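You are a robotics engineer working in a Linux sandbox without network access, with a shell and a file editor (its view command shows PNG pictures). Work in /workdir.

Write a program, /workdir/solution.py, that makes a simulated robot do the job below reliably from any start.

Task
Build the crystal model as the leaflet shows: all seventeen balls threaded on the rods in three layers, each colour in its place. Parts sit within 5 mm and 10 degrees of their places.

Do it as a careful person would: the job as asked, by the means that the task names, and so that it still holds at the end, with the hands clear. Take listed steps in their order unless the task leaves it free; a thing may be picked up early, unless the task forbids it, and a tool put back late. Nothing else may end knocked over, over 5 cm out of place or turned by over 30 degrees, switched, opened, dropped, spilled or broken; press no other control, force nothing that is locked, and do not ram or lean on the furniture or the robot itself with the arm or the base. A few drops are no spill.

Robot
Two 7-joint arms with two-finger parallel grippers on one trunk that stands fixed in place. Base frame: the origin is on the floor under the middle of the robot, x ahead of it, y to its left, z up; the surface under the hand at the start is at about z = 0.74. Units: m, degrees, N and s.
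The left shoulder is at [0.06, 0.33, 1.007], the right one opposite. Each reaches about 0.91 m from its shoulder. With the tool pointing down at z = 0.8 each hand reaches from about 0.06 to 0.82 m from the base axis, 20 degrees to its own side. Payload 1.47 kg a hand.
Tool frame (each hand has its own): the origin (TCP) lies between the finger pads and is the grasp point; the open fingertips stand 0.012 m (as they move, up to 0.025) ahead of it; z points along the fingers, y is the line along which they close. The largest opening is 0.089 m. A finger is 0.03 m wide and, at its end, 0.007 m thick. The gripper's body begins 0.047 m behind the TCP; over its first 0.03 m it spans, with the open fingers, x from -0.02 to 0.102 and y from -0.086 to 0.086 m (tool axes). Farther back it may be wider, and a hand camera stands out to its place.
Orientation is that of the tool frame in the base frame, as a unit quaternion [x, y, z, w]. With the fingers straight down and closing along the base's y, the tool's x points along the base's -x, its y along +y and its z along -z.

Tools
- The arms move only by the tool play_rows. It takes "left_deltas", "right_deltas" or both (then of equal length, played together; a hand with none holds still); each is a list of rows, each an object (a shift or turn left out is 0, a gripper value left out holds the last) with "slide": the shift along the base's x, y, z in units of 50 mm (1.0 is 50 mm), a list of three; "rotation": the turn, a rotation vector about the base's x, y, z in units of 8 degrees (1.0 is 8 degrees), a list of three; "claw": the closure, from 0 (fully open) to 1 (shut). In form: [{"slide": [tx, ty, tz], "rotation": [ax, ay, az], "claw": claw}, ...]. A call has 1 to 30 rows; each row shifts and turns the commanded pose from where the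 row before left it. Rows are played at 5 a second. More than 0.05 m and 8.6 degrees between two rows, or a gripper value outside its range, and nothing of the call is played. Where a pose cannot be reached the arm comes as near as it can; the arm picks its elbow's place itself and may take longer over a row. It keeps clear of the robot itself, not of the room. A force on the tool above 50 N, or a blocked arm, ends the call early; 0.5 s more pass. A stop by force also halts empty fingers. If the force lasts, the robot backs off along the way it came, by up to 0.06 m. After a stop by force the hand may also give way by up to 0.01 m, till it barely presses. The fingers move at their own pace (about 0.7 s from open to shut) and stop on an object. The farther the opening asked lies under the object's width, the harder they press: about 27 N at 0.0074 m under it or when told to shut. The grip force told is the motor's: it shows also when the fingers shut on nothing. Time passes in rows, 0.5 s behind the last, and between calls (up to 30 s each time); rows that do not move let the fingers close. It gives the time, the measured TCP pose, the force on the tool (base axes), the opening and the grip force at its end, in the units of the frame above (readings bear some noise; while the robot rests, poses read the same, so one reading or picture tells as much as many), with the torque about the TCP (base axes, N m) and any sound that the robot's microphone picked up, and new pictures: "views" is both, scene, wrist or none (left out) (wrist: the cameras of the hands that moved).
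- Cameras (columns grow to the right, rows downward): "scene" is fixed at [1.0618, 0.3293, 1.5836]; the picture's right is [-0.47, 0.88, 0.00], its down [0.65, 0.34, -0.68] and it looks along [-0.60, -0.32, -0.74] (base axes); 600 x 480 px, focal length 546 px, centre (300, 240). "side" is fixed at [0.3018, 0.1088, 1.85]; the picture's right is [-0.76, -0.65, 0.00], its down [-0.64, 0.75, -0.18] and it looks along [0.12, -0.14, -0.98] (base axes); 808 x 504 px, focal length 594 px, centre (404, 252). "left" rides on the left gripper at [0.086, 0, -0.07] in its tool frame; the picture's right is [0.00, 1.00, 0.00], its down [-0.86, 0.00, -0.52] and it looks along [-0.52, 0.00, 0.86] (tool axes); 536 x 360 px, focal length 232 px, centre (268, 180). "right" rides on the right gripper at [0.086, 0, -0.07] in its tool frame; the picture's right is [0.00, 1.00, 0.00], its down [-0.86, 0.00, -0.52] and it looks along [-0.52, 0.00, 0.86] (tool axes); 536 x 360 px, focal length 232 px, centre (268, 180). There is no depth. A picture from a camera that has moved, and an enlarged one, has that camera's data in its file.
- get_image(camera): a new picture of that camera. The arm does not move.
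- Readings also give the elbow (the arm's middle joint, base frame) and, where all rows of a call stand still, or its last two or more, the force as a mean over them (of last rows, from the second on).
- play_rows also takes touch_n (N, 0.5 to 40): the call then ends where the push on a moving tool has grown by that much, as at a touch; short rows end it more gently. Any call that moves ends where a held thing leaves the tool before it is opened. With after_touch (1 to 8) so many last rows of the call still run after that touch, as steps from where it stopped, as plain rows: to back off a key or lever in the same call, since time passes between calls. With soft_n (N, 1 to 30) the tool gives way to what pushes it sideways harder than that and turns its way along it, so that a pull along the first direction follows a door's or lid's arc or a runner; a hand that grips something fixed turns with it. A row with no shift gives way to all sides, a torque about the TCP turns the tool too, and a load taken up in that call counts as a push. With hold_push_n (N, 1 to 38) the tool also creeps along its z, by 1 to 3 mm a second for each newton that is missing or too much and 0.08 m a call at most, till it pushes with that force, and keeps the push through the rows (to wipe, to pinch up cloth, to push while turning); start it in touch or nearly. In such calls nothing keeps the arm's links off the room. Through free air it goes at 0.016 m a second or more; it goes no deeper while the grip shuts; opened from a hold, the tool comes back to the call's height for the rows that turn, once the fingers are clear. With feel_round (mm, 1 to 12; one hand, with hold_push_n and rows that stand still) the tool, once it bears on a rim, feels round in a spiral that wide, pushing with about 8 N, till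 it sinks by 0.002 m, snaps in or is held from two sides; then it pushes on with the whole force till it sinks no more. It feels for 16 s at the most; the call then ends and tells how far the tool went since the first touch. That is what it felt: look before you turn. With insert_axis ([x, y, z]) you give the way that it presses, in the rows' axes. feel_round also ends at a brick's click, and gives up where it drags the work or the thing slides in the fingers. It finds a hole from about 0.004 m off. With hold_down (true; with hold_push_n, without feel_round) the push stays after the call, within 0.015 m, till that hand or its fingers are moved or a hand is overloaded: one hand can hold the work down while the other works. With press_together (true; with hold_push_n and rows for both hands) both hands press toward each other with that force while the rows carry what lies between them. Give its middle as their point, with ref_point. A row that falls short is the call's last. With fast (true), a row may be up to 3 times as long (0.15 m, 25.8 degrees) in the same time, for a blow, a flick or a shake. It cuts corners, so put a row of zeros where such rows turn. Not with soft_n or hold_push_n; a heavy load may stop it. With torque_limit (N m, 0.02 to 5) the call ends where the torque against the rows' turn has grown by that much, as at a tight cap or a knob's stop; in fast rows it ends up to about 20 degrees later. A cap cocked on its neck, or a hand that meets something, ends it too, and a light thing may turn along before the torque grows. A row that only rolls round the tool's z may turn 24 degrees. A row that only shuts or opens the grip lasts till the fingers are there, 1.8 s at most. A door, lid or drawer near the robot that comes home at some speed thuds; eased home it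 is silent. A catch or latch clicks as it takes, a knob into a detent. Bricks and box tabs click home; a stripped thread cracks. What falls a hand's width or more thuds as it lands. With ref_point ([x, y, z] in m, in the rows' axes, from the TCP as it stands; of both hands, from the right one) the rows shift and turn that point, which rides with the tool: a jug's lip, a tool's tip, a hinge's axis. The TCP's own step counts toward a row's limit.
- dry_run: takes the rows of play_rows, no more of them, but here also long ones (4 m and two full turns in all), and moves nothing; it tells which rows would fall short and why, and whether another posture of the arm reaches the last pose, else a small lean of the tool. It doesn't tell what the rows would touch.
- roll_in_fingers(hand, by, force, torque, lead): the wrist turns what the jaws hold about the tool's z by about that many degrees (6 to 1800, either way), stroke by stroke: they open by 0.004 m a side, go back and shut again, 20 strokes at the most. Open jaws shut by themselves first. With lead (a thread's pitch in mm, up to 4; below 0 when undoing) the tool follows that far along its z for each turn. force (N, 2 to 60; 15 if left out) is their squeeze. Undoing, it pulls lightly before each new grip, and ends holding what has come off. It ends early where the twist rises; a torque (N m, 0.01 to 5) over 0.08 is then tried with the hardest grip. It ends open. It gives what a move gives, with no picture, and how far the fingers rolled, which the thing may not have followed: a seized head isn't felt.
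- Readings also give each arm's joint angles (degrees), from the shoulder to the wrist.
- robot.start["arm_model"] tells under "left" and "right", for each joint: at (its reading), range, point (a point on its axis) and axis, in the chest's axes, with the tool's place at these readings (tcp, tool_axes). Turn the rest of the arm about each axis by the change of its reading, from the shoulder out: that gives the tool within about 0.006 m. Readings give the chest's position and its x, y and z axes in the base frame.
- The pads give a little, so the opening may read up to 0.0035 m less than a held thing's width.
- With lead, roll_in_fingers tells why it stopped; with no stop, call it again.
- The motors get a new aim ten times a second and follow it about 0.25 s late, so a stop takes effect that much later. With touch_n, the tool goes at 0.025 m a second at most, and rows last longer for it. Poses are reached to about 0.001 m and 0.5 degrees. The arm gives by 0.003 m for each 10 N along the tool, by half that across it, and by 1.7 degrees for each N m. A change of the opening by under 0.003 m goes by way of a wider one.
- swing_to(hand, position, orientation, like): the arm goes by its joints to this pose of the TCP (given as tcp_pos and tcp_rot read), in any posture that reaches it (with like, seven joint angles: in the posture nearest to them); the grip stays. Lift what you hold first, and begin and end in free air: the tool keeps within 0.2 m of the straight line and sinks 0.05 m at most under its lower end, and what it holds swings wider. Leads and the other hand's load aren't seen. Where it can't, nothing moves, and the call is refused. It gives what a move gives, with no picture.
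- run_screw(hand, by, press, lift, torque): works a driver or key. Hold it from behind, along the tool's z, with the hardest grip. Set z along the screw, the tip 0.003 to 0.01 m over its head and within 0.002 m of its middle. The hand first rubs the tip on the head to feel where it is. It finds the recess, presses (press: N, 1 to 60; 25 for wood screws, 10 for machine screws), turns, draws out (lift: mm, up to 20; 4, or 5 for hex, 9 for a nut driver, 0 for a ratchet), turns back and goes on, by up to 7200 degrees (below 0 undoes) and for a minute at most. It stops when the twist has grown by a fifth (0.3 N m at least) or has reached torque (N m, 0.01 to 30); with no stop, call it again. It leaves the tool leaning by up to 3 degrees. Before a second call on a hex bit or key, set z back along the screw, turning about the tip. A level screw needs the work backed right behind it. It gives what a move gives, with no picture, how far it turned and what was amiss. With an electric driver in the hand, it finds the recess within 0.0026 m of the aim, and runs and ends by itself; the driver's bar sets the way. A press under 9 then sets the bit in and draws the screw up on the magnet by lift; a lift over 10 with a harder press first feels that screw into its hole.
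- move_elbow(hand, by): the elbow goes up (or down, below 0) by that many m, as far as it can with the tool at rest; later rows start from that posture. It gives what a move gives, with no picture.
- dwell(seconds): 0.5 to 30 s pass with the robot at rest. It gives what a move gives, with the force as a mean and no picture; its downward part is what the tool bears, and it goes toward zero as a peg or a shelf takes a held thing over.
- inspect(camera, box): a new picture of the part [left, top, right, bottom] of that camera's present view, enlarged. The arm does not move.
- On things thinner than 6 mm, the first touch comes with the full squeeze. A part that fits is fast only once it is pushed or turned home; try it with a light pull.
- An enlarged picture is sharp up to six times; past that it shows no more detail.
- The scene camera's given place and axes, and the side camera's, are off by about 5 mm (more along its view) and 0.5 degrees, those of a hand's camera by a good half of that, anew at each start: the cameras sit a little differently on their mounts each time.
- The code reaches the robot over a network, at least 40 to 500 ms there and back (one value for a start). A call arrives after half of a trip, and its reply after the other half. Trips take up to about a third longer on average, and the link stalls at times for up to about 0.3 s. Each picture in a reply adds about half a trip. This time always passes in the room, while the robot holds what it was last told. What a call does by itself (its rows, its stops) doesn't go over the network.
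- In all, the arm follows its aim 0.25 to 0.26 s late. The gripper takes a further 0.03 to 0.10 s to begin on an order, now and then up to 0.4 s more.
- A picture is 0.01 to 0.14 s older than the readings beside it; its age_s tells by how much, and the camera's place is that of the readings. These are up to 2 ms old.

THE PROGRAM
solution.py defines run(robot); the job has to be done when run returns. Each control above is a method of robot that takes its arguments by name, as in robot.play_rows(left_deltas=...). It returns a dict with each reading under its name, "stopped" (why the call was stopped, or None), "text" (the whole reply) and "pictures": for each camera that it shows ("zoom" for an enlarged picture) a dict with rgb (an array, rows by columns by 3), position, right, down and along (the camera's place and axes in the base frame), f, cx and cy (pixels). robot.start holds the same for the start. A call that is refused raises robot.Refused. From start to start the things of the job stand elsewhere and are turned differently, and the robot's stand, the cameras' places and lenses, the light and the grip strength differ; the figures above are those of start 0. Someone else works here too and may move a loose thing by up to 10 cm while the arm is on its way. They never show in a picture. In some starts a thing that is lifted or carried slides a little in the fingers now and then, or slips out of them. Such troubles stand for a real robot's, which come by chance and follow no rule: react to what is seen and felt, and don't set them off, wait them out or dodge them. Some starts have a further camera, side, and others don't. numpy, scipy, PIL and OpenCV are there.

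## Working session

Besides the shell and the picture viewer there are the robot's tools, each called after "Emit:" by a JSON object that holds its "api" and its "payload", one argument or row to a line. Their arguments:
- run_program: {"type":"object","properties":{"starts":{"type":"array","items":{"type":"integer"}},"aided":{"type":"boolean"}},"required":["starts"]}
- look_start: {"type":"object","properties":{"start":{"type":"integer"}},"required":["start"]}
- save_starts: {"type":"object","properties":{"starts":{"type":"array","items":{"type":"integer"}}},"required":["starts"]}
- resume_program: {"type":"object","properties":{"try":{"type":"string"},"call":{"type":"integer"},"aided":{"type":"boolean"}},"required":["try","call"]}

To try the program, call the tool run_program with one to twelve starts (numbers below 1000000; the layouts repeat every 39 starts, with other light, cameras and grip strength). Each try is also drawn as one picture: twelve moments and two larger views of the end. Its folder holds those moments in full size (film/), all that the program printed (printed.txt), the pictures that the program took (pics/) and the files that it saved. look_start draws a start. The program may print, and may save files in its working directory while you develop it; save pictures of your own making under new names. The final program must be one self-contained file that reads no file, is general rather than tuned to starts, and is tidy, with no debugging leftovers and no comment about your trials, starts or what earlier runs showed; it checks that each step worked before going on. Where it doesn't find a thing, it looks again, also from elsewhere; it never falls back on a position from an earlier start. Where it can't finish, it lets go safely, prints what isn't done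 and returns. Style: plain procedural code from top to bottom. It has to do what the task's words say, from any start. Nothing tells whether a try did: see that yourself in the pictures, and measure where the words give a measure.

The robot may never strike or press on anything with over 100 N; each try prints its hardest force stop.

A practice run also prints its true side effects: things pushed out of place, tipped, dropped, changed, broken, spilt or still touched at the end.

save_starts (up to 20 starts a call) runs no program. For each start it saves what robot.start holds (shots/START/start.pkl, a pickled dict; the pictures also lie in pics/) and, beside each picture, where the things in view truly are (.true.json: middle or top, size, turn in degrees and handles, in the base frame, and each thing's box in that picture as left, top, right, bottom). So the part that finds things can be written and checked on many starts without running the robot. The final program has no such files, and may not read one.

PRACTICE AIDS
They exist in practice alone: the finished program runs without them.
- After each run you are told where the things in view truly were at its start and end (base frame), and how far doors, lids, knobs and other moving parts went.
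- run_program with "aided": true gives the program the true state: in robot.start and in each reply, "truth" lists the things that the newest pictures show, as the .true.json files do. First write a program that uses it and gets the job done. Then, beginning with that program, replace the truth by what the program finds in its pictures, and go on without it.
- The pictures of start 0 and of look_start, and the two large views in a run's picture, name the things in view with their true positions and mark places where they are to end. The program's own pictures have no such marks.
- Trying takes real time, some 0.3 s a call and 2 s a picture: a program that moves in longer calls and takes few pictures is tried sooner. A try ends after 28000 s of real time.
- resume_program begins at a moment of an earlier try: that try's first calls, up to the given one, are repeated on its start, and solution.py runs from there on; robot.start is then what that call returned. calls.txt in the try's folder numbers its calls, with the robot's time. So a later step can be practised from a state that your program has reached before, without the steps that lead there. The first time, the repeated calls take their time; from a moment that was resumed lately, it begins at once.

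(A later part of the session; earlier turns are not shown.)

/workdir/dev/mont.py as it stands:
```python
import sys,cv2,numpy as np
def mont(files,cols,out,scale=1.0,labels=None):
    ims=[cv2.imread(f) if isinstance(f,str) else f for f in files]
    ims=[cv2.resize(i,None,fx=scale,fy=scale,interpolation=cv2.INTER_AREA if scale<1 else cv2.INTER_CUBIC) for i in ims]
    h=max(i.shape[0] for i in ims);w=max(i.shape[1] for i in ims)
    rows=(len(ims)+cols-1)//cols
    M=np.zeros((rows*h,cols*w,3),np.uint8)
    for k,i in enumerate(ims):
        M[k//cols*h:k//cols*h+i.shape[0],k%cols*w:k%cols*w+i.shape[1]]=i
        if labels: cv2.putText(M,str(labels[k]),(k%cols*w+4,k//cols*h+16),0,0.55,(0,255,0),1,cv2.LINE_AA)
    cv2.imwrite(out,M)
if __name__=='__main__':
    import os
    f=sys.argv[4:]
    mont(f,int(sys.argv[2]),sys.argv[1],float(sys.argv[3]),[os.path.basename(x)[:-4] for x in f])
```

Emit:
{"api": "run_program", "payload": {
  "starts": [0],
  "aided": true
}}

```text
start 0: the program ran to its end; ended at 2 s after 7 calls; force stops 0; side effects: none; picture: runs/004_start0/film.png
truly, at the start (base frame, m): blue ball middle [0.331, 0.018, 0.759], turned 98.0 degrees; blue ball middle [0.652, 0.268, 0.767], turned -55.0 degrees; blue ball middle [0.717, -0.162, 0.759], turned -174.0 degrees; blue ball middle [0.698, 0.039, 0.767], turned 119.0 degrees; blue ball middle [0.356, 0.296, 0.759], turned 49.0 degrees; blue ball middle [0.668, -0.296, 0.767], turned 17.0 degrees; blue ball middle [0.75, -0.095, 0.76], turned 165.0 degrees; orange ball middle [0.519, -0.149, 0.767], turned 69.0 degrees; orange ball middle [0.74, 0.17, 0.76], turned -159.0 degrees; orange ball middle [0.476, 0.172, 0.767], turned -126.0 degrees; blue ball middle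 [0.593, -0.383, 0.759], turned 43.0 degrees; blue ball middle [0.375, -0.208, 0.759], turned -119.0 degrees; blue ball middle [0.399, -0.298, 0.759], turned -72.0 degrees; blue ball middle [0.564, 0.429, 0.759], turned 52.0 degrees; blue ball middle [0.55, 0.186, 0.767], turned -64.0 degrees; blue ball middle [0.39, -0.099, 0.759], turned -128.0 degrees
truly, at the end (base frame, m): blue ball middle [0.331, 0.018, 0.759], turned 98.0 degrees; blue ball middle [0.652, 0.268, 0.767], turned -55.0 degrees; blue ball middle [0.717, -0.162, 0.759], turned -174.0 degrees; blue ball middle [0.698, 0.039, 0.767], turned 119.0 degrees; blue ball middle [0.356, 0.296, 0.759], turned 49.0 degrees; blue ball middle [0.668, -0.296, 0.767], turned 17.0 degrees; blue ball middle [0.75, -0.095, 0.76], turned 165.0 degrees; orange ball middle [0.519, -0.149, 0.767], turned 69.0 degrees; orange ball middle [0.74, 0.17, 0.76], turned -159.0 degrees; orange ball middle [0.476, 0.172, 0.767], turned -126.0 degrees; blue ball middle [0.593, -0.383, 0.759], turned 43.0 degrees; blue ball middle [0.375, -0.208, 0.759], turned -119.0 degrees; blue ball middle [0.399, -0.298, 0.759], turned -72.0 degrees; blue ball middle [0.564, 0.429, 0.759], turned 52.0 degrees; blue ball middle [0.55, 0.186, 0.767], turned -64.0 degrees; blue ball middle [0.39, -0.099, 0.759], turned -128.0 degrees
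8.563e-01, 7.000e-04, 5.165e-01]), 'along': array([ 5.165e-01, -3.000e-04, -8.563e-01]), 'f': 564.2, 'cx': 360.6, 'cy': -78.5, 'age_s': 0.035} (360, 536, 3)
dict_keys(['stopped', 'text', '2.44 times; it has an f, cx and cy of its own', 'truth', 'pictures'])
[{'name': 'blue ball', 'centre': [0.331, 0.018, 0.759], 'size': [0.04, 0.04, 0.039], 'yaw': 98.0, 'tilt': 0, 'foot_top_z': [0.74, 0.779]}, {'name': 'blue ball', 'centre': [0.652, 0.268, 0.767], 'size': [0.04, 0.04, 0.039], 'yaw': -55.0, 'tilt': 0, 'foot_top_z': [0.748, 0.787]}, {'name': 'blue ball', 'centre': [0.717, -0.162, 0.759], 'size': [0.04, 0.04, 0.039], 'yaw': -174.0, 'tilt': 0, 'foot_top_z': [0.74, 0.779]}, {'name': 'blue ball', 'centre': [0.698, 0.039, 0.767], 'size': [0.04, 0.04, 0.039], 'yaw': 119.0, 'tilt': 0, 'foot_top_z': [0.748, 0.787]}, {'name': 'blue ball', 'centre': [0.356, 0.296, 0.759], 'size': [0.04, 0.04, 0.039], 'yaw': 49.0, 'tilt': 0, 'foot_top_z': [0.74, 0.779]}, {'name': 'blue ball', 'centre': [0.668, -0.296, 0.767], 'size': [0.04, 0.04, 0.039], 'yaw': 17.0, 'tilt': 0, 'foot_top_z': [0.748, 0.787]}, {'name': 'blue ball', 'centre': [0.75, -0.095, 0.76], 'size': [0.04, 0.04, 0.039], 'yaw': 165.0, 'tilt': 157, 'foot_top_z': [0.732, 0.788]}, {'name': 'orange ball', 'centre': [0.519, -0.149, 0.767], 'size': [0.04, 0.04, 0.039], 'yaw': 69.0, 'tilt': 0, 'foot_top_z': [0.748, 0.787]}, {'name': 'orange ball', 'centre': [0.74, 0.17, 0.76], 'size': [0.04, 0.04, 0.039], 'yaw': -159.0, 'tilt': 80, 'foot_top_z': [0.735, 0.785]}, {'name': 'orange ball', 'centre': [0.476, 0.172, 0.767], 'size': [0.04, 0.04, 0.039], 'yaw': -126.0, 'tilt': 0, 'foot_top_z': [0.748, 0.787]}, {'name': 'blue ball', 'centre': [0.593, -0.383, 0.759], 'size': [0.04, 0.04, 0.039], 'yaw': 43.0, 'tilt': 0, 'foot_top_z': [0.74, 0.779]},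 {'name': 'blue ball', 'centre': [0.375, -0.208, 0.759], 'size': [0.04, 0.04, 0.039], 'yaw': -119.0, 'tilt': 0, 'foot_top_z': [0.74, 0.779]}, {'name': 'blue ball', 'centre': [0.399, -0.298, 0.759], 'size': [0.04, 0.04, 0.039], 'yaw': -72.0, 'tilt': 0, 'foot_top_z': [0.74, 0.779]}, {'name': 'blue ball', 'centre': [0.564, 0.429, 0.759], 'size': [0.04, 0.04, 0.039], 'yaw': 52.0, 'tilt': 0, 'foot_top_z': [0.74, 0.779]}, {'name': 'blue ball', 'centre': [0.55, 0.186, 0.767], 'size': [0.04, 0.04, 0.039], 'yaw': -64.0, 'tilt': 0, 'foot_top_z': [0.748, 0.787]}, {'name': 'blue ball', 'centre': [0.39, -0.099, 0.759], 'size': [0.04, 0.04, 0.039], 'yaw': -128.0, 'tilt': 0, 'foot_top_z': [0.74, 0.779]}]
```

```bash
cd /workdir; ls -R runs/004_start0; cat runs/004_start0/calls.txt; head -c 1500 runs/004_start0/printed.txt; python3 dev/mont.py tmp/a.png 2 1 runs/004_start0/pics/*zoom*.png
```

```text
runs/004_start0:
calls.txt
film
film.png
pics
printed.txt
solution.py

runs/004_start0/film:
00_0s.png
01_0s.png
02_0s.png
03_0s.png
04_0s.png
05_0s.png
06_2s.png
07_2s.png
08_2s.png
09_2s.png
10_2s.png
11_2s.png

runs/004_start0/pics:
000_left.json
000_left.png
000_right.json
000_right.png
000_scene.json
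000_scene.png
000_side.json
000_side.png
001_zoom.json
001_zoom.png
002_zoom.json
002_zoom.png
003_zoom.json
003_zoom.png
004_zoom.json
004_zoom.png
005_zoom.json
005_zoom.png
006_zoom.json
006_zoom.png
007_zoom.json
007_zoom.png
1 0.2 s inspect
2 0.5 s inspect
3 0.8 s inspect
4 1.1 s inspect
5 1.4 s inspect
6 1.7 s inspect
7 2.0 s inspect
2.44 times; it has an f, cx and cy of its own
{'position': array([0.3501, 0.1548, 1.0784]), 'right': array([-4.e-04,  1.e+00, -5.e-04]), 'down': array([8.563e-01, 7.000e-04, 5.165e-01]), 'along': array([ 5.165e-01, -3.000e-04, -8.563e-01]), 'f': 564.2, 'cx': 360.6, 'cy': -78.5, 'age_s': 0.035} (360, 536, 3)
dict_keys(['stopped', 'text', '2.44 times; it has an f, cx and cy of its own', 'truth', 'pictures'])
[{'name': 'blue ball', 'centre': [0.331, 0.018, 0.759], 'size': [0.04, 0.04, 0.039], 'yaw': 98.0, 'tilt': 0, 'foot_top_z': [0.74, 0.779]}, {'name': 'blue ball', 'centre': [0.652, 0.268, 0.767], 'size': [0.04, 0.04, 0.039], 'yaw': -55.0, 'tilt': 0, 'foot_top_z': [0.748, 0.787]}, {'name': 'blue ball', 'centre': [0.717, -0.162, 0.759], 'size': [0.04, 0.04, 0.039], 'yaw': -174.0, 'tilt': 0, 'foot_top_z': [0.74, 0.779]}, {'name': 'blue ball', 'centre': [0.698, 0.039, 0.767], 'size': [0.04, 0.04, 0.039], 'yaw': 119.0, 'tilt': 0, 'foot_top_z': [0.748, 0.787]}, {'name': 'blue ball', 'centre': [0.356, 0.296, 0.759], 'size': [0.04, 0.04, 0.039], 'yaw': 49.0, 'tilt': 0, 'foot_top_z': [0.74, 0.779]}, {'name': 'blue ball', 'centre': [0.668, -0.296, 0.767], 'size': [0.04, 0.04, 0.039], 'yaw': 17.0, 'tilt': 0, 'foot_top_z': [0.748, 0.787]}, {'name': 'blue ball', 'centre': [0.75, -0.095, 0.76], 'size': [0.04, 0.04, 0.039], 'yaw': 165.0, 'tilt': 157, 'foot_top_z': [0.732, 0.788]}, {'name': 'orange ball', 'centre': [0.519, -0.149, 0.767], 'size': [0.04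, 0.04, 0.039], 'yaw': 69.0, 'tilt': 0, 
```

View /workdir/tmp/a.png

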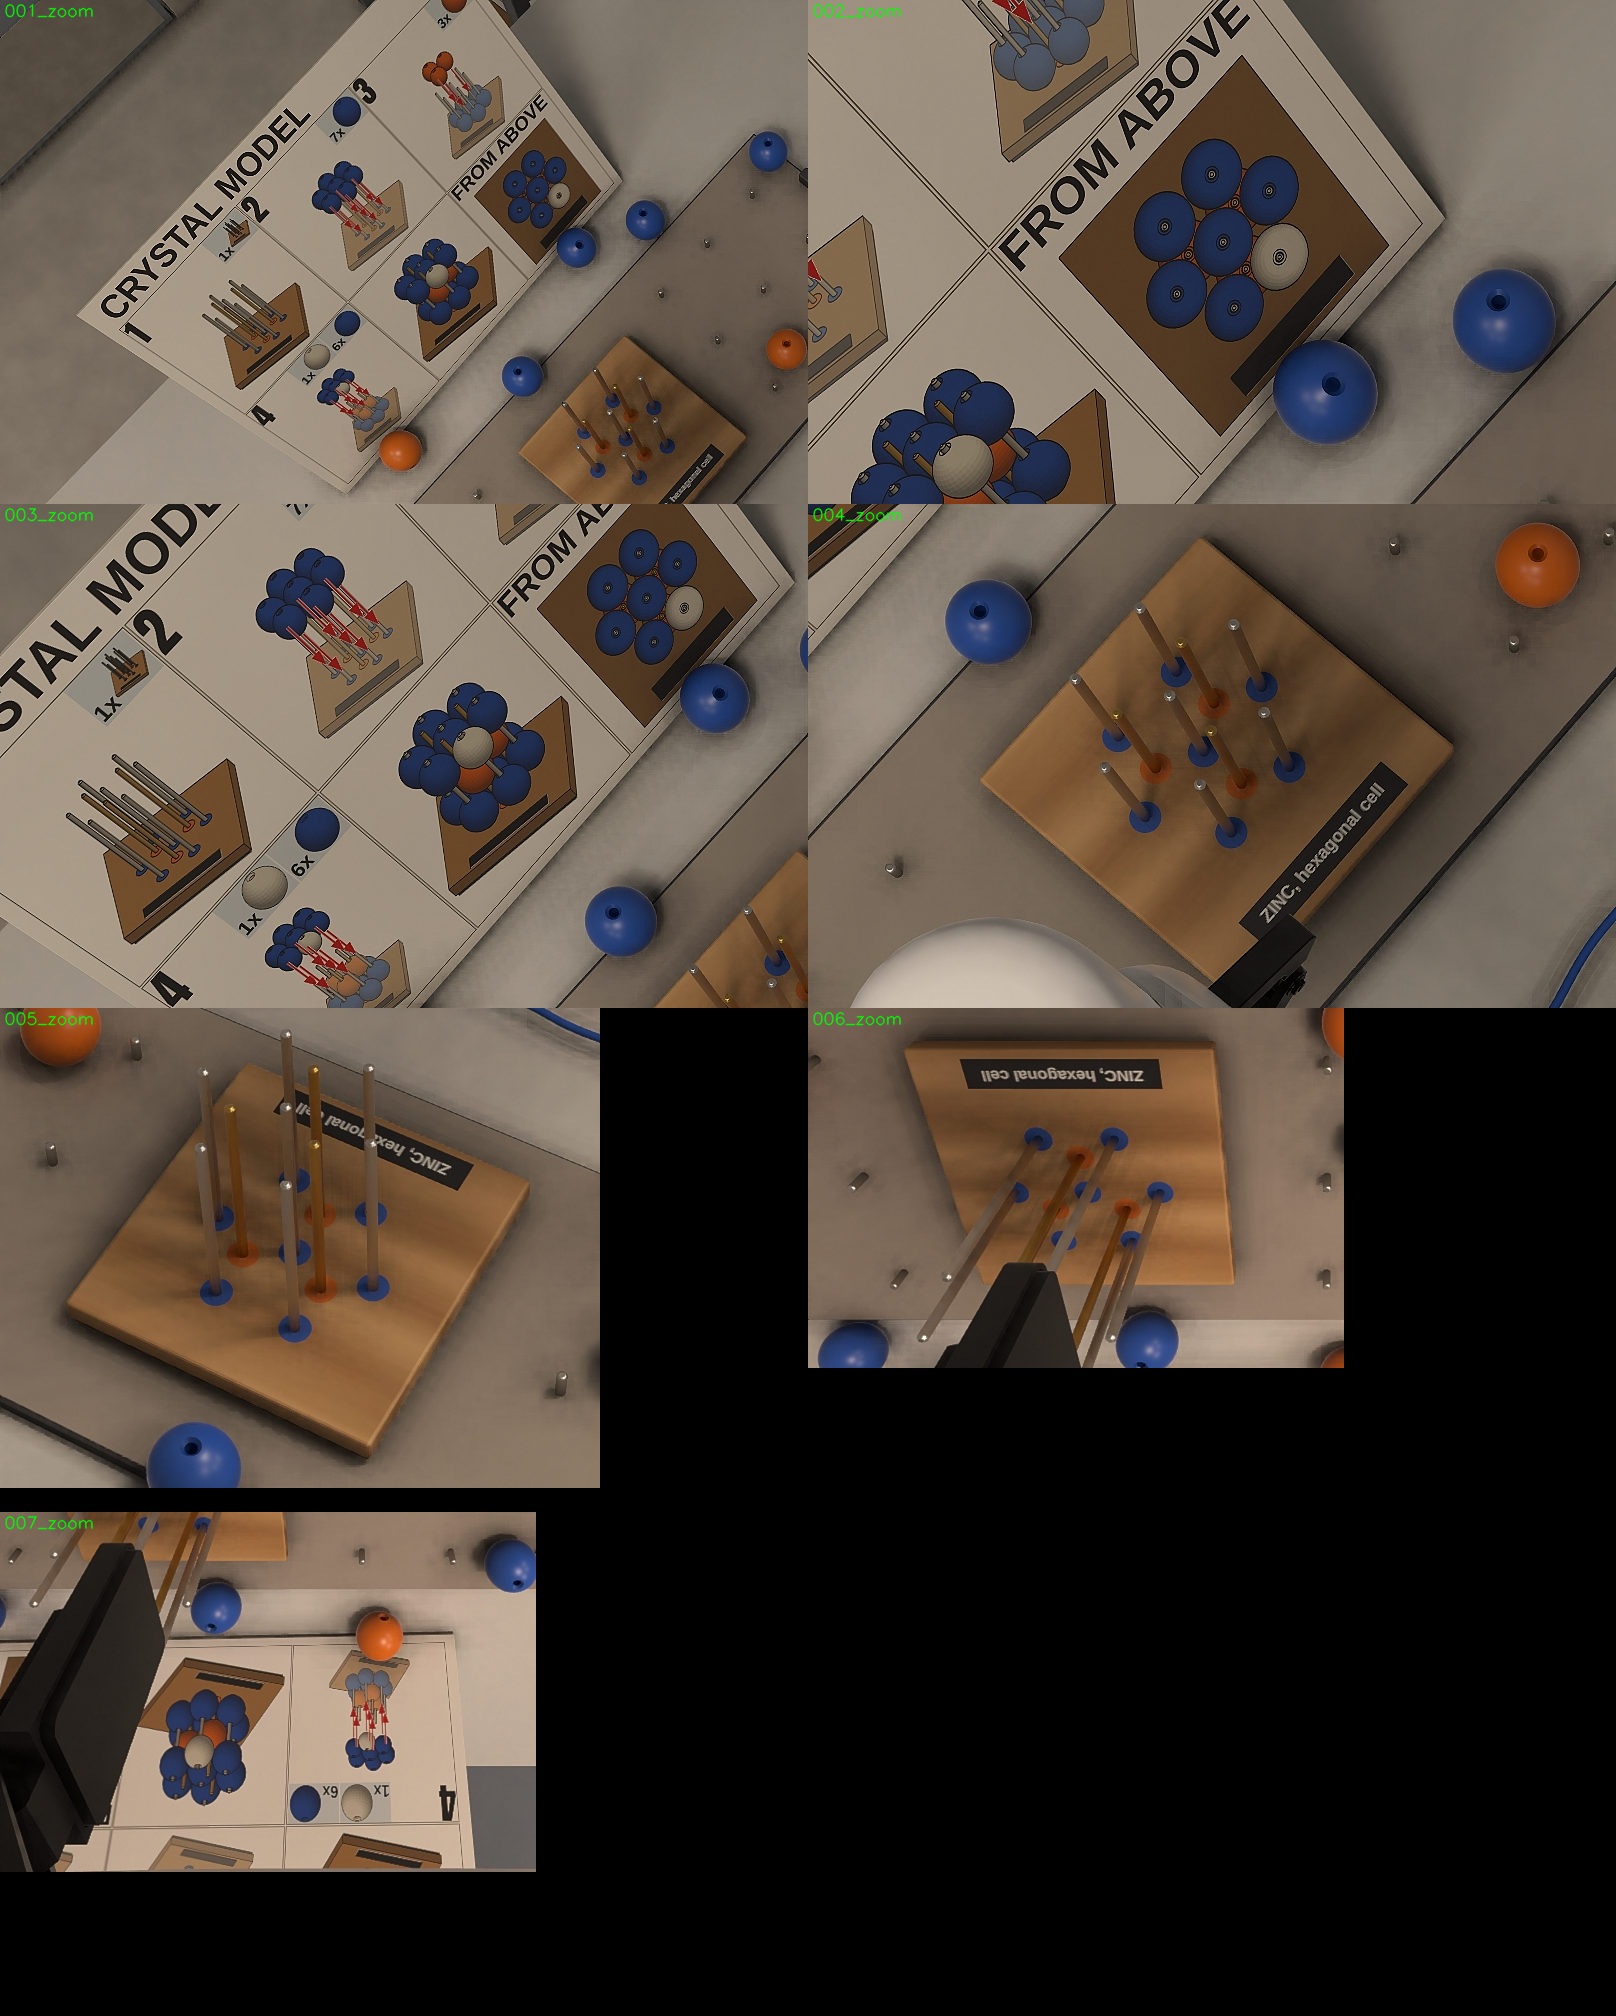

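View /workdir/runs/004_start0/film.png

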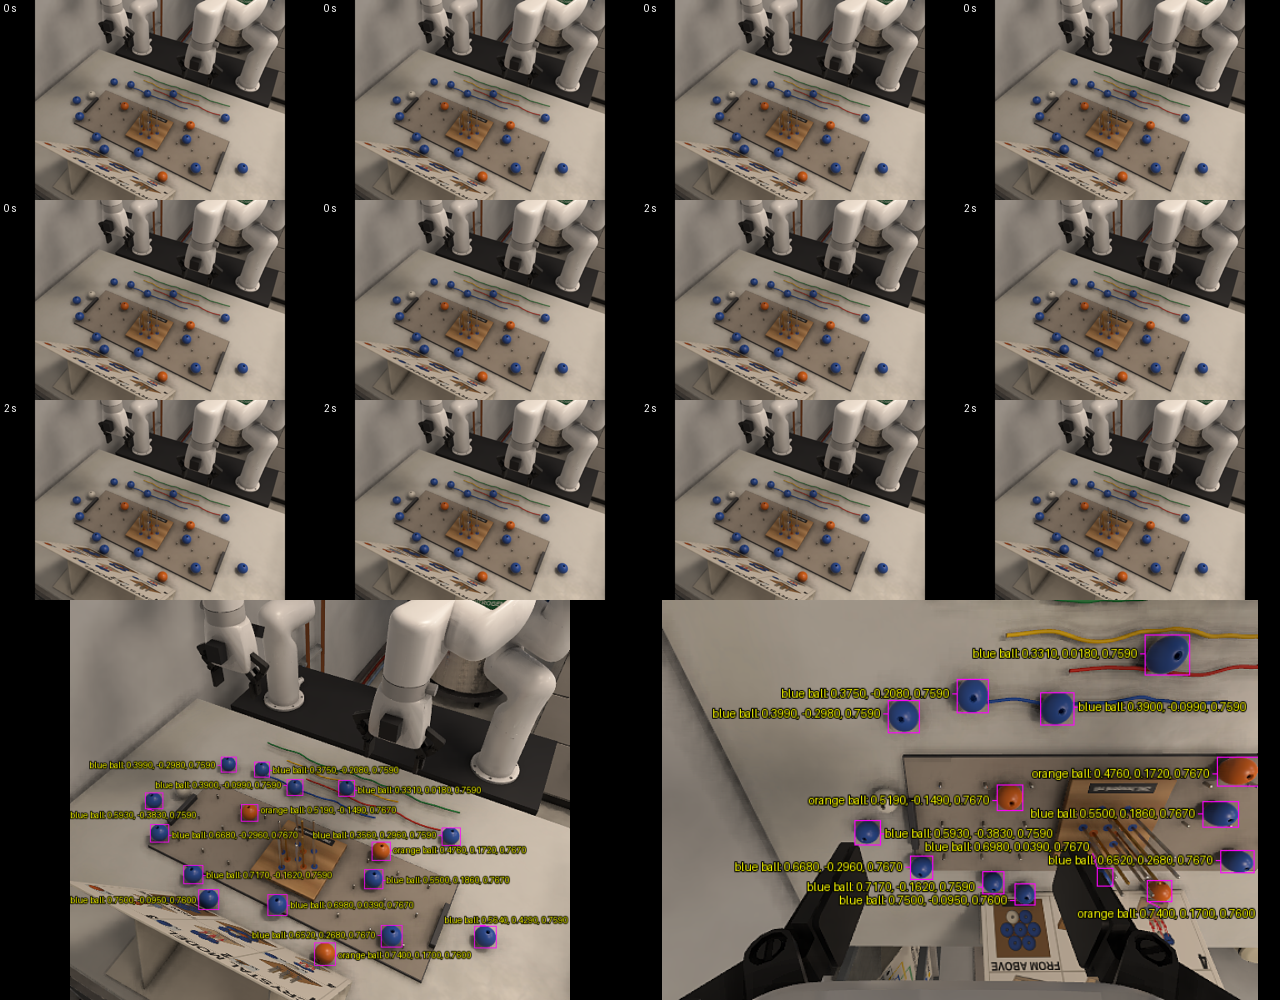

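```bash
cd /workdir; cat > dev/top.py <<'E'
import pickle,sys,cv2,numpy as np
sys.path.insert(0,'/workdir/dev')
from mont import mont
def proj(p,P):
    d=np.asarray(P,float)-p['position']
    z=d@p['along']
    return np.stack([p['cx']+p['f']*(d@p['right'])/z,p['cy']+p['f']*(d@p['down'])/z],-1)
def top(p,x0=0.2,x1=1.1,y0=-0.55,y1=0.7,res=0.002,z=0.75):
    X,Y=np.meshgrid(np.arange(x1,x0,-res),np.arange(y1,y0,-res),indexing='ij')
    uv=proj(p,np.stack([X,Y,X*0+z],-1)).astype(np.float32)
    return cv2.remap(p['rgb'][...,::-1].copy(),uv[...,0]-.5,uv[...,1]-.5,cv2.INTER_CUBIC)
def load(s): return pickle.load(open(f'/workdir/shots/{s}/start.pkl','rb'))
if __name__=='__main__':
    for k in range(0,39,12):
        ss=list(range(k,min(39,k+12)))
        mont([top(load(s)['side']) for s in ss],3,f'/workdir/tmp/t{k}.png',1,ss)
E
python3 dev/top.py
```

```text
Traceback (most recent call last):
  File "/workdir/dev/top.py", line 16, in <module>
    mont([top(load(s)['side']) for s in ss],3,f'/workdir/tmp/t{k}.png',1,ss)
              ~~~~~~~^^^^^^^^
KeyError: 'side'
```

View /workdir/tmp/t0.png

```text
The path /workdir/tmp/t0.png does not exist. Please provide a valid path.
```

View /workdir/tmp/t12.png

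```text
The path /workdir/tmp/t12.png does not exist. Please provide a valid path.
```

View /workdir/tmp/t24.png

```text
The path /workdir/tmp/t24.png does not exist. Please provide a valid path.
```

```bash
cd /workdir; python3 -c "
import pickle
for s in range(40):
    p=pickle.load(open(f'shots/{s}/start.pkl','rb'))
    print(s,[k for k in p if k in('scene','side','left','right','pictures')], p['left_tcp_pos'],p['right_tcp_pos'],p['left_tcp_rot'],p['left']['f'],p['chest position'])
"; ls shots/*/pics/000_side.png | wc -l
```

```text
40Traceback (most recent call last):
  File "<string>", line 5, in <module>
    print(s,[k for k in p if k in('scene','side','left','right','pictures')], p['left_tcp_pos'],p['right_tcp_pos'],p['left_tcp_rot'],p['left']['f'],p['chest position'])
                                                                                                                                     ~^^^^^^^^
KeyError: 'left'
```

```bash
cd /workdir; python3 -c "
import pickle
for s in range(40):
    p=pickle.load(open(f'shots/{s}/start.pkl','rb'))
    print(s,list(p['pictures']), p['left_tcp_pos'],p['right_tcp_pos'],p['left_tcp_rot'],p['pictures']['left']['f'],p['pictures']['right']['f'],p['pictures']['scene']['position'])
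"; sed -i "s/load(s)\['side'\]/load(s)['pictures']['side']/" dev/top.py; python3 dev/top.py
```

```text
0 ['scene', 'right', 'left', 'side'] [0.436, 0.1551, 1.0092] [0.4063, -0.2214, 1.0316] [0.0, 1.0, 0.0, 0.0] 231.6 231.6 [1.0618 0.3293 1.5836]
1 ['scene', 'right', 'left', 'side'] [0.437, 0.1521, 1.0703] [0.5713, -0.3388, 1.0296] [0.0, 1.0, 0.0, 0.0] 231.6 231.6 [-0.0909  0.7709  2.3142]
2 ['scene', 'right', 'left', 'side'] [0.4292, 0.173, 0.9964] [0.4341, -0.1604, 0.9924] [0.0, 1.0, 0.0, 0.0] 231.6 231.6 [1.3483 0.5504 1.672 ]
3 ['scene', 'right', 'left', 'side'] [0.4401, 0.143, 1.0011] [0.5751, -0.3351, 0.9996] [0.0, 1.0, 0.0, 0.0] 231.6 231.6 [ 1.1618 -0.0813  1.4843]
4 ['scene', 'right', 'left', 'side'] [0.3916, 0.2465, 1.0565] [0.3746, -0.1149, 1.0858] [0.0, 1.0, 0.0, 0.0] 231.6 231.6 [1.0553 0.1109 1.6507]
5 ['scene', 'right', 'left', 'side'] [0.4105, 0.2743, 1.0395] [0.4484, -0.1147, 1.0229] [0.0, 1.0, 0.0, 0.0] 231.6 231.6 [ 1.0763 -0.1168  1.6415]
6 ['scene', 'right', 'left', 'side'] [0.4454, 0.1255, 1.0593] [0.4247, -0.184, 1.0737] [0.0, 1.0, 0.0, 0.0] 231.6 231.6 [ 1.1674 -0.3629  1.4886]
7 ['scene', 'right', 'left', 'side'] [0.4906, 0.2106, 1.0002] [0.4221, -0.1902, 1.0638] [0.0, 1.0, 0.0, 0.0] 231.6 231.6 [1.0663 0.3967 1.9116]
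8 ['scene', 'right', 'left', 'side'] [0.4634, 0.2525, 1.0212] [0.3852, -0.07, 1.0704] [0.0, 1.0, 0.0, 0.0] 231.6 231.6 [1.1124 0.3437 1.5678]
9 ['scene', 'right', 'left', 'side'] [0.4554, 0.3104, 1.0029] [0.4337, -0.1613, 1.0077] [-0.001, 1.0, 0.0, 0.0] 231.6 231.6 [1.0294 0.1758 1.6731]
10 ['scene', 'right', 'left', 'side'] [0.4558, 0.3623, 1.0031] [0.4478, -0.1172, 1.0269] [0.0, 1.0, 0.0, 0.0] 231.6 231.6 [0.8915 0.4815 1.6121]
11 ['scene', 'right', 'left', 'side'] [0.4131, 0.2086, 1.0666] [0.3698, -0.1288, 1.0945] [-0.001, 1.0, 0.0, 0.0] 231.6 231.6 [ 0.991  -0.1644  1.6799]
12 ['scene', 'right', 'left', 'side'] [0.4355, 0.157, 1.0315] [0.428, -0.1765, 1.0598] [-0.001, 1.0, 0.0, 0.0] 231.6 231.6 [ 1.1208 -0.2366  1.4889]
13 ['scene', 'right', 'left', 'side'] [0.4251, 0.183, 1.0521] [0.4274, -0.1771, 0.9991] [0.0, 1.0, 0.0, 0.0] 231.6 231.6 [ 1.0978 -0.4865  1.4731]
14 ['scene', 'right', 'left', 'side'] [0.4761, 0.4426, 1.0454] [0.4601, -0.049, 1.0368] [0.0, 1.0, 0.0, 0.0] 231.6 231.6 [0.7937 0.5757 1.6001]
15 ['scene', 'right', 'left', 'side'] [0.4212, 0.3283, 1.0593] [0.5054, -0.068, 1.0446] [0.0, 1.0, 0.0, 0.0] 231.6 231.6 [1.052  0.1774 1.6927]
16 ['scene', 'right', 'left', 'side'] [0.4164, 0.202, 1.049] [0.4184, -0.1975, 1.0863] [0.0, 1.0, 0.0, 0.0] 231.6 231.6 [-0.1133  1.3624  1.7626]
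17 ['scene', 'right', 'left', 'side'] [0.4457, 0.1252, 1.0467] [0.408, -0.2183, 1.036] [-0.001, 1.0, 0.0, 0.0] 231.6 231.6 [0.1996 0.9915 1.5486]
18 ['scene', 'right', 'left', 'side'] [0.3698, 0.1289, 1.0957] [0.3643, -0.1432, 1.0972] [0.0, 1.0, 0.0, 0.0] 231.6 231.6 [0.3365 0.7646 1.4346]
19 ['scene', 'right', 'left', 'side'] [0.4955, 0.4283, 1.0315] [0.39, -0.0368, 1.0862] [0.0, 1.0, 0.0, 0.0] 231.6 231.6 [-0.0297  0.6505  1.3857]
20 ['scene', 'right', 'left', 'side'] [0.4619, 0.2682, 1.0167] [0.4427, -0.1346, 1.0426] [0.0, 1.0, 0.0, 0.0] 231.6 231.6 [ 1.1954 -0.1281  1.6006]
21 ['scene', 'right', 'left', 'side'] [0.4402, 0.1426, 0.9941] [0.5577, -0.293, 1.0091] [0.0, 1.0, 0.0, 0.0] 231.6 231.6 [-0.2743  1.7582  1.9962]
22 ['scene', 'right', 'left', 'side'] [0.4184, 0.1974, 1.0748] [0.4361, -0.1548, 1.0699] [0.0, 1.0, 0.0, 0.0] 231.6 231.6 [0.9408 0.2983 1.567 ]
23 ['scene', 'right', 'left', 'side'] [0.4316, 0.1669, 0.999] [0.435, -0.1584, 1.0489] [0.0, 1.0, 0.0, 0.0] 231.6 231.6 [ 1.2365 -0.323   1.958 ]
24 ['scene', 'right', 'left', 'side'] [0.4631, 0.4647, 1.0682] [0.4957, -0.027, 1.0084] [0.0, 1.0, 0.0, 0.0] 231.6 231.6 [1.2272 0.0604 1.4699]
25 ['scene', 'right', 'left', 'side'] [0.4417, 0.1384, 1.0295] [0.3981, -0.2357, 1.0695] [0.0, 1.0, 0.0, 0.0] 231.6 231.6 [0.9624 0.2743 1.6664]
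26 ['scene', 'right', 'left', 'side'] [0.412, 0.2109, 1.0571] [0.4441, -0.1297, 1.0008] [0.0, 1.0, 0.0, 0.0] 231.6 231.6 [ 1.1631 -0.0852  1.6212]
27 ['scene', 'right', 'left', 'side'] [0.368, 0.134, 1.089] [0.4208, -0.1928, 1.0683] [0.0, 1.0, 0.0, 0.0] 231.6 231.6 [0.7761 1.0098 1.6429]
28 ['scene', 'right', 'left', 'side'] [0.4732, 0.243, 0.9919] [0.3736, -0.1172, 1.0844] [-0.001, 1.0, 0.0, 0.0] 231.6 231.6 [ 1.1808 -0.2966  1.5552]
29 ['scene', 'right', 'left', 'side'] [0.4059, 0.2223, 1.069] [0.4397, -0.145, 1.0556] [0.0, 1.0, 0.0, 0.0] 231.6 231.6 [0.2352 0.7581 1.4126]
30 ['scene', 'right', 'left', 'side'] [0.4266, 0.3208, 1.0135] [0.5375, -0.0354, 1.0312] [0.0, 1.0, 0.0, 0.0] 231.6 231.6 [ 1.0708 -0.4198  1.3841]
31 ['scene', 'right', 'left', 'side'] [0.3877, 0.2524, 1.0904] [0.3848, -0.0728, 1.0778] [-0.001, 1.0, 0.0, 0.001] 231.6 231.6 [0.0863 1.21   1.5552]
32 ['scene', 'right', 'left', 'side'] [0.4397, 0.1446, 1.0535] [0.3979, -0.2365, 1.0693] [-0.001, 1.0, 0.0, 0.0] 231.6 231.6 [0.7353 0.5809 1.5979]
33 ['scene', 'right', 'left', 'side'] [0.4438, 0.4621, 1.0211] [0.4628, 0.0021, 1.0395] [-0.001, 1.0, 0.0, 0.0] 231.6 231.6 [1.1199 0.2668 1.6611]
34 ['scene', 'right', 'left', 'side'] [0.4484, 0.4578, 1.0625] [0.4568, -0.0752, 1.0342] [0.0, 1.0, 0.0, 0.0] 231.6 231.6 [-0.0225  0.6344  1.4408]
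35 ['scene', 'right', 'left', 'side'] [0.4605, 0.2706, 1.0344] [0.4376, -0.1501, 1.0146] [-0.001, 1.0, 0.0, 0.0] 231.6 231.6 [1.1859 0.8001 1.5355]
36 ['scene', 'right', 'left', 'side'] [0.4627, 0.2666, 1.0183] [0.3789, -0.0986, 1.0782] [0.0, 1.0, 0.0, 0.0] 231.6 231.6 [-0.0387  1.3661  1.7672]
37 ['scene', 'right', 'left', 'side'] [0.3975, 0.2369, 1.0564] [0.427, -0.1782, 1.025] [0.0, 1.0, 0.0, 0.0] 231.6 231.6 [0.7655 0.6959 1.5281]
38 ['scene', 'right', 'left', 'side'] [0.3774, 0.2679, 1.0776] [0.452, -0.0991, 0.994] [0.0, 1.0, 0.0, 0.0] 231.6 231.6 [ 1.2084 -0.1183  1.5391]
39 ['scene', 'right', 'left', 'side'] [0.4237, 0.1864, 1.0553] [0.4003, -0.2325, 1.0642] [0.0, 1.0, 0.0, 0.0] 231.6 231.6 [0.3105 0.8132 1.4073]
```

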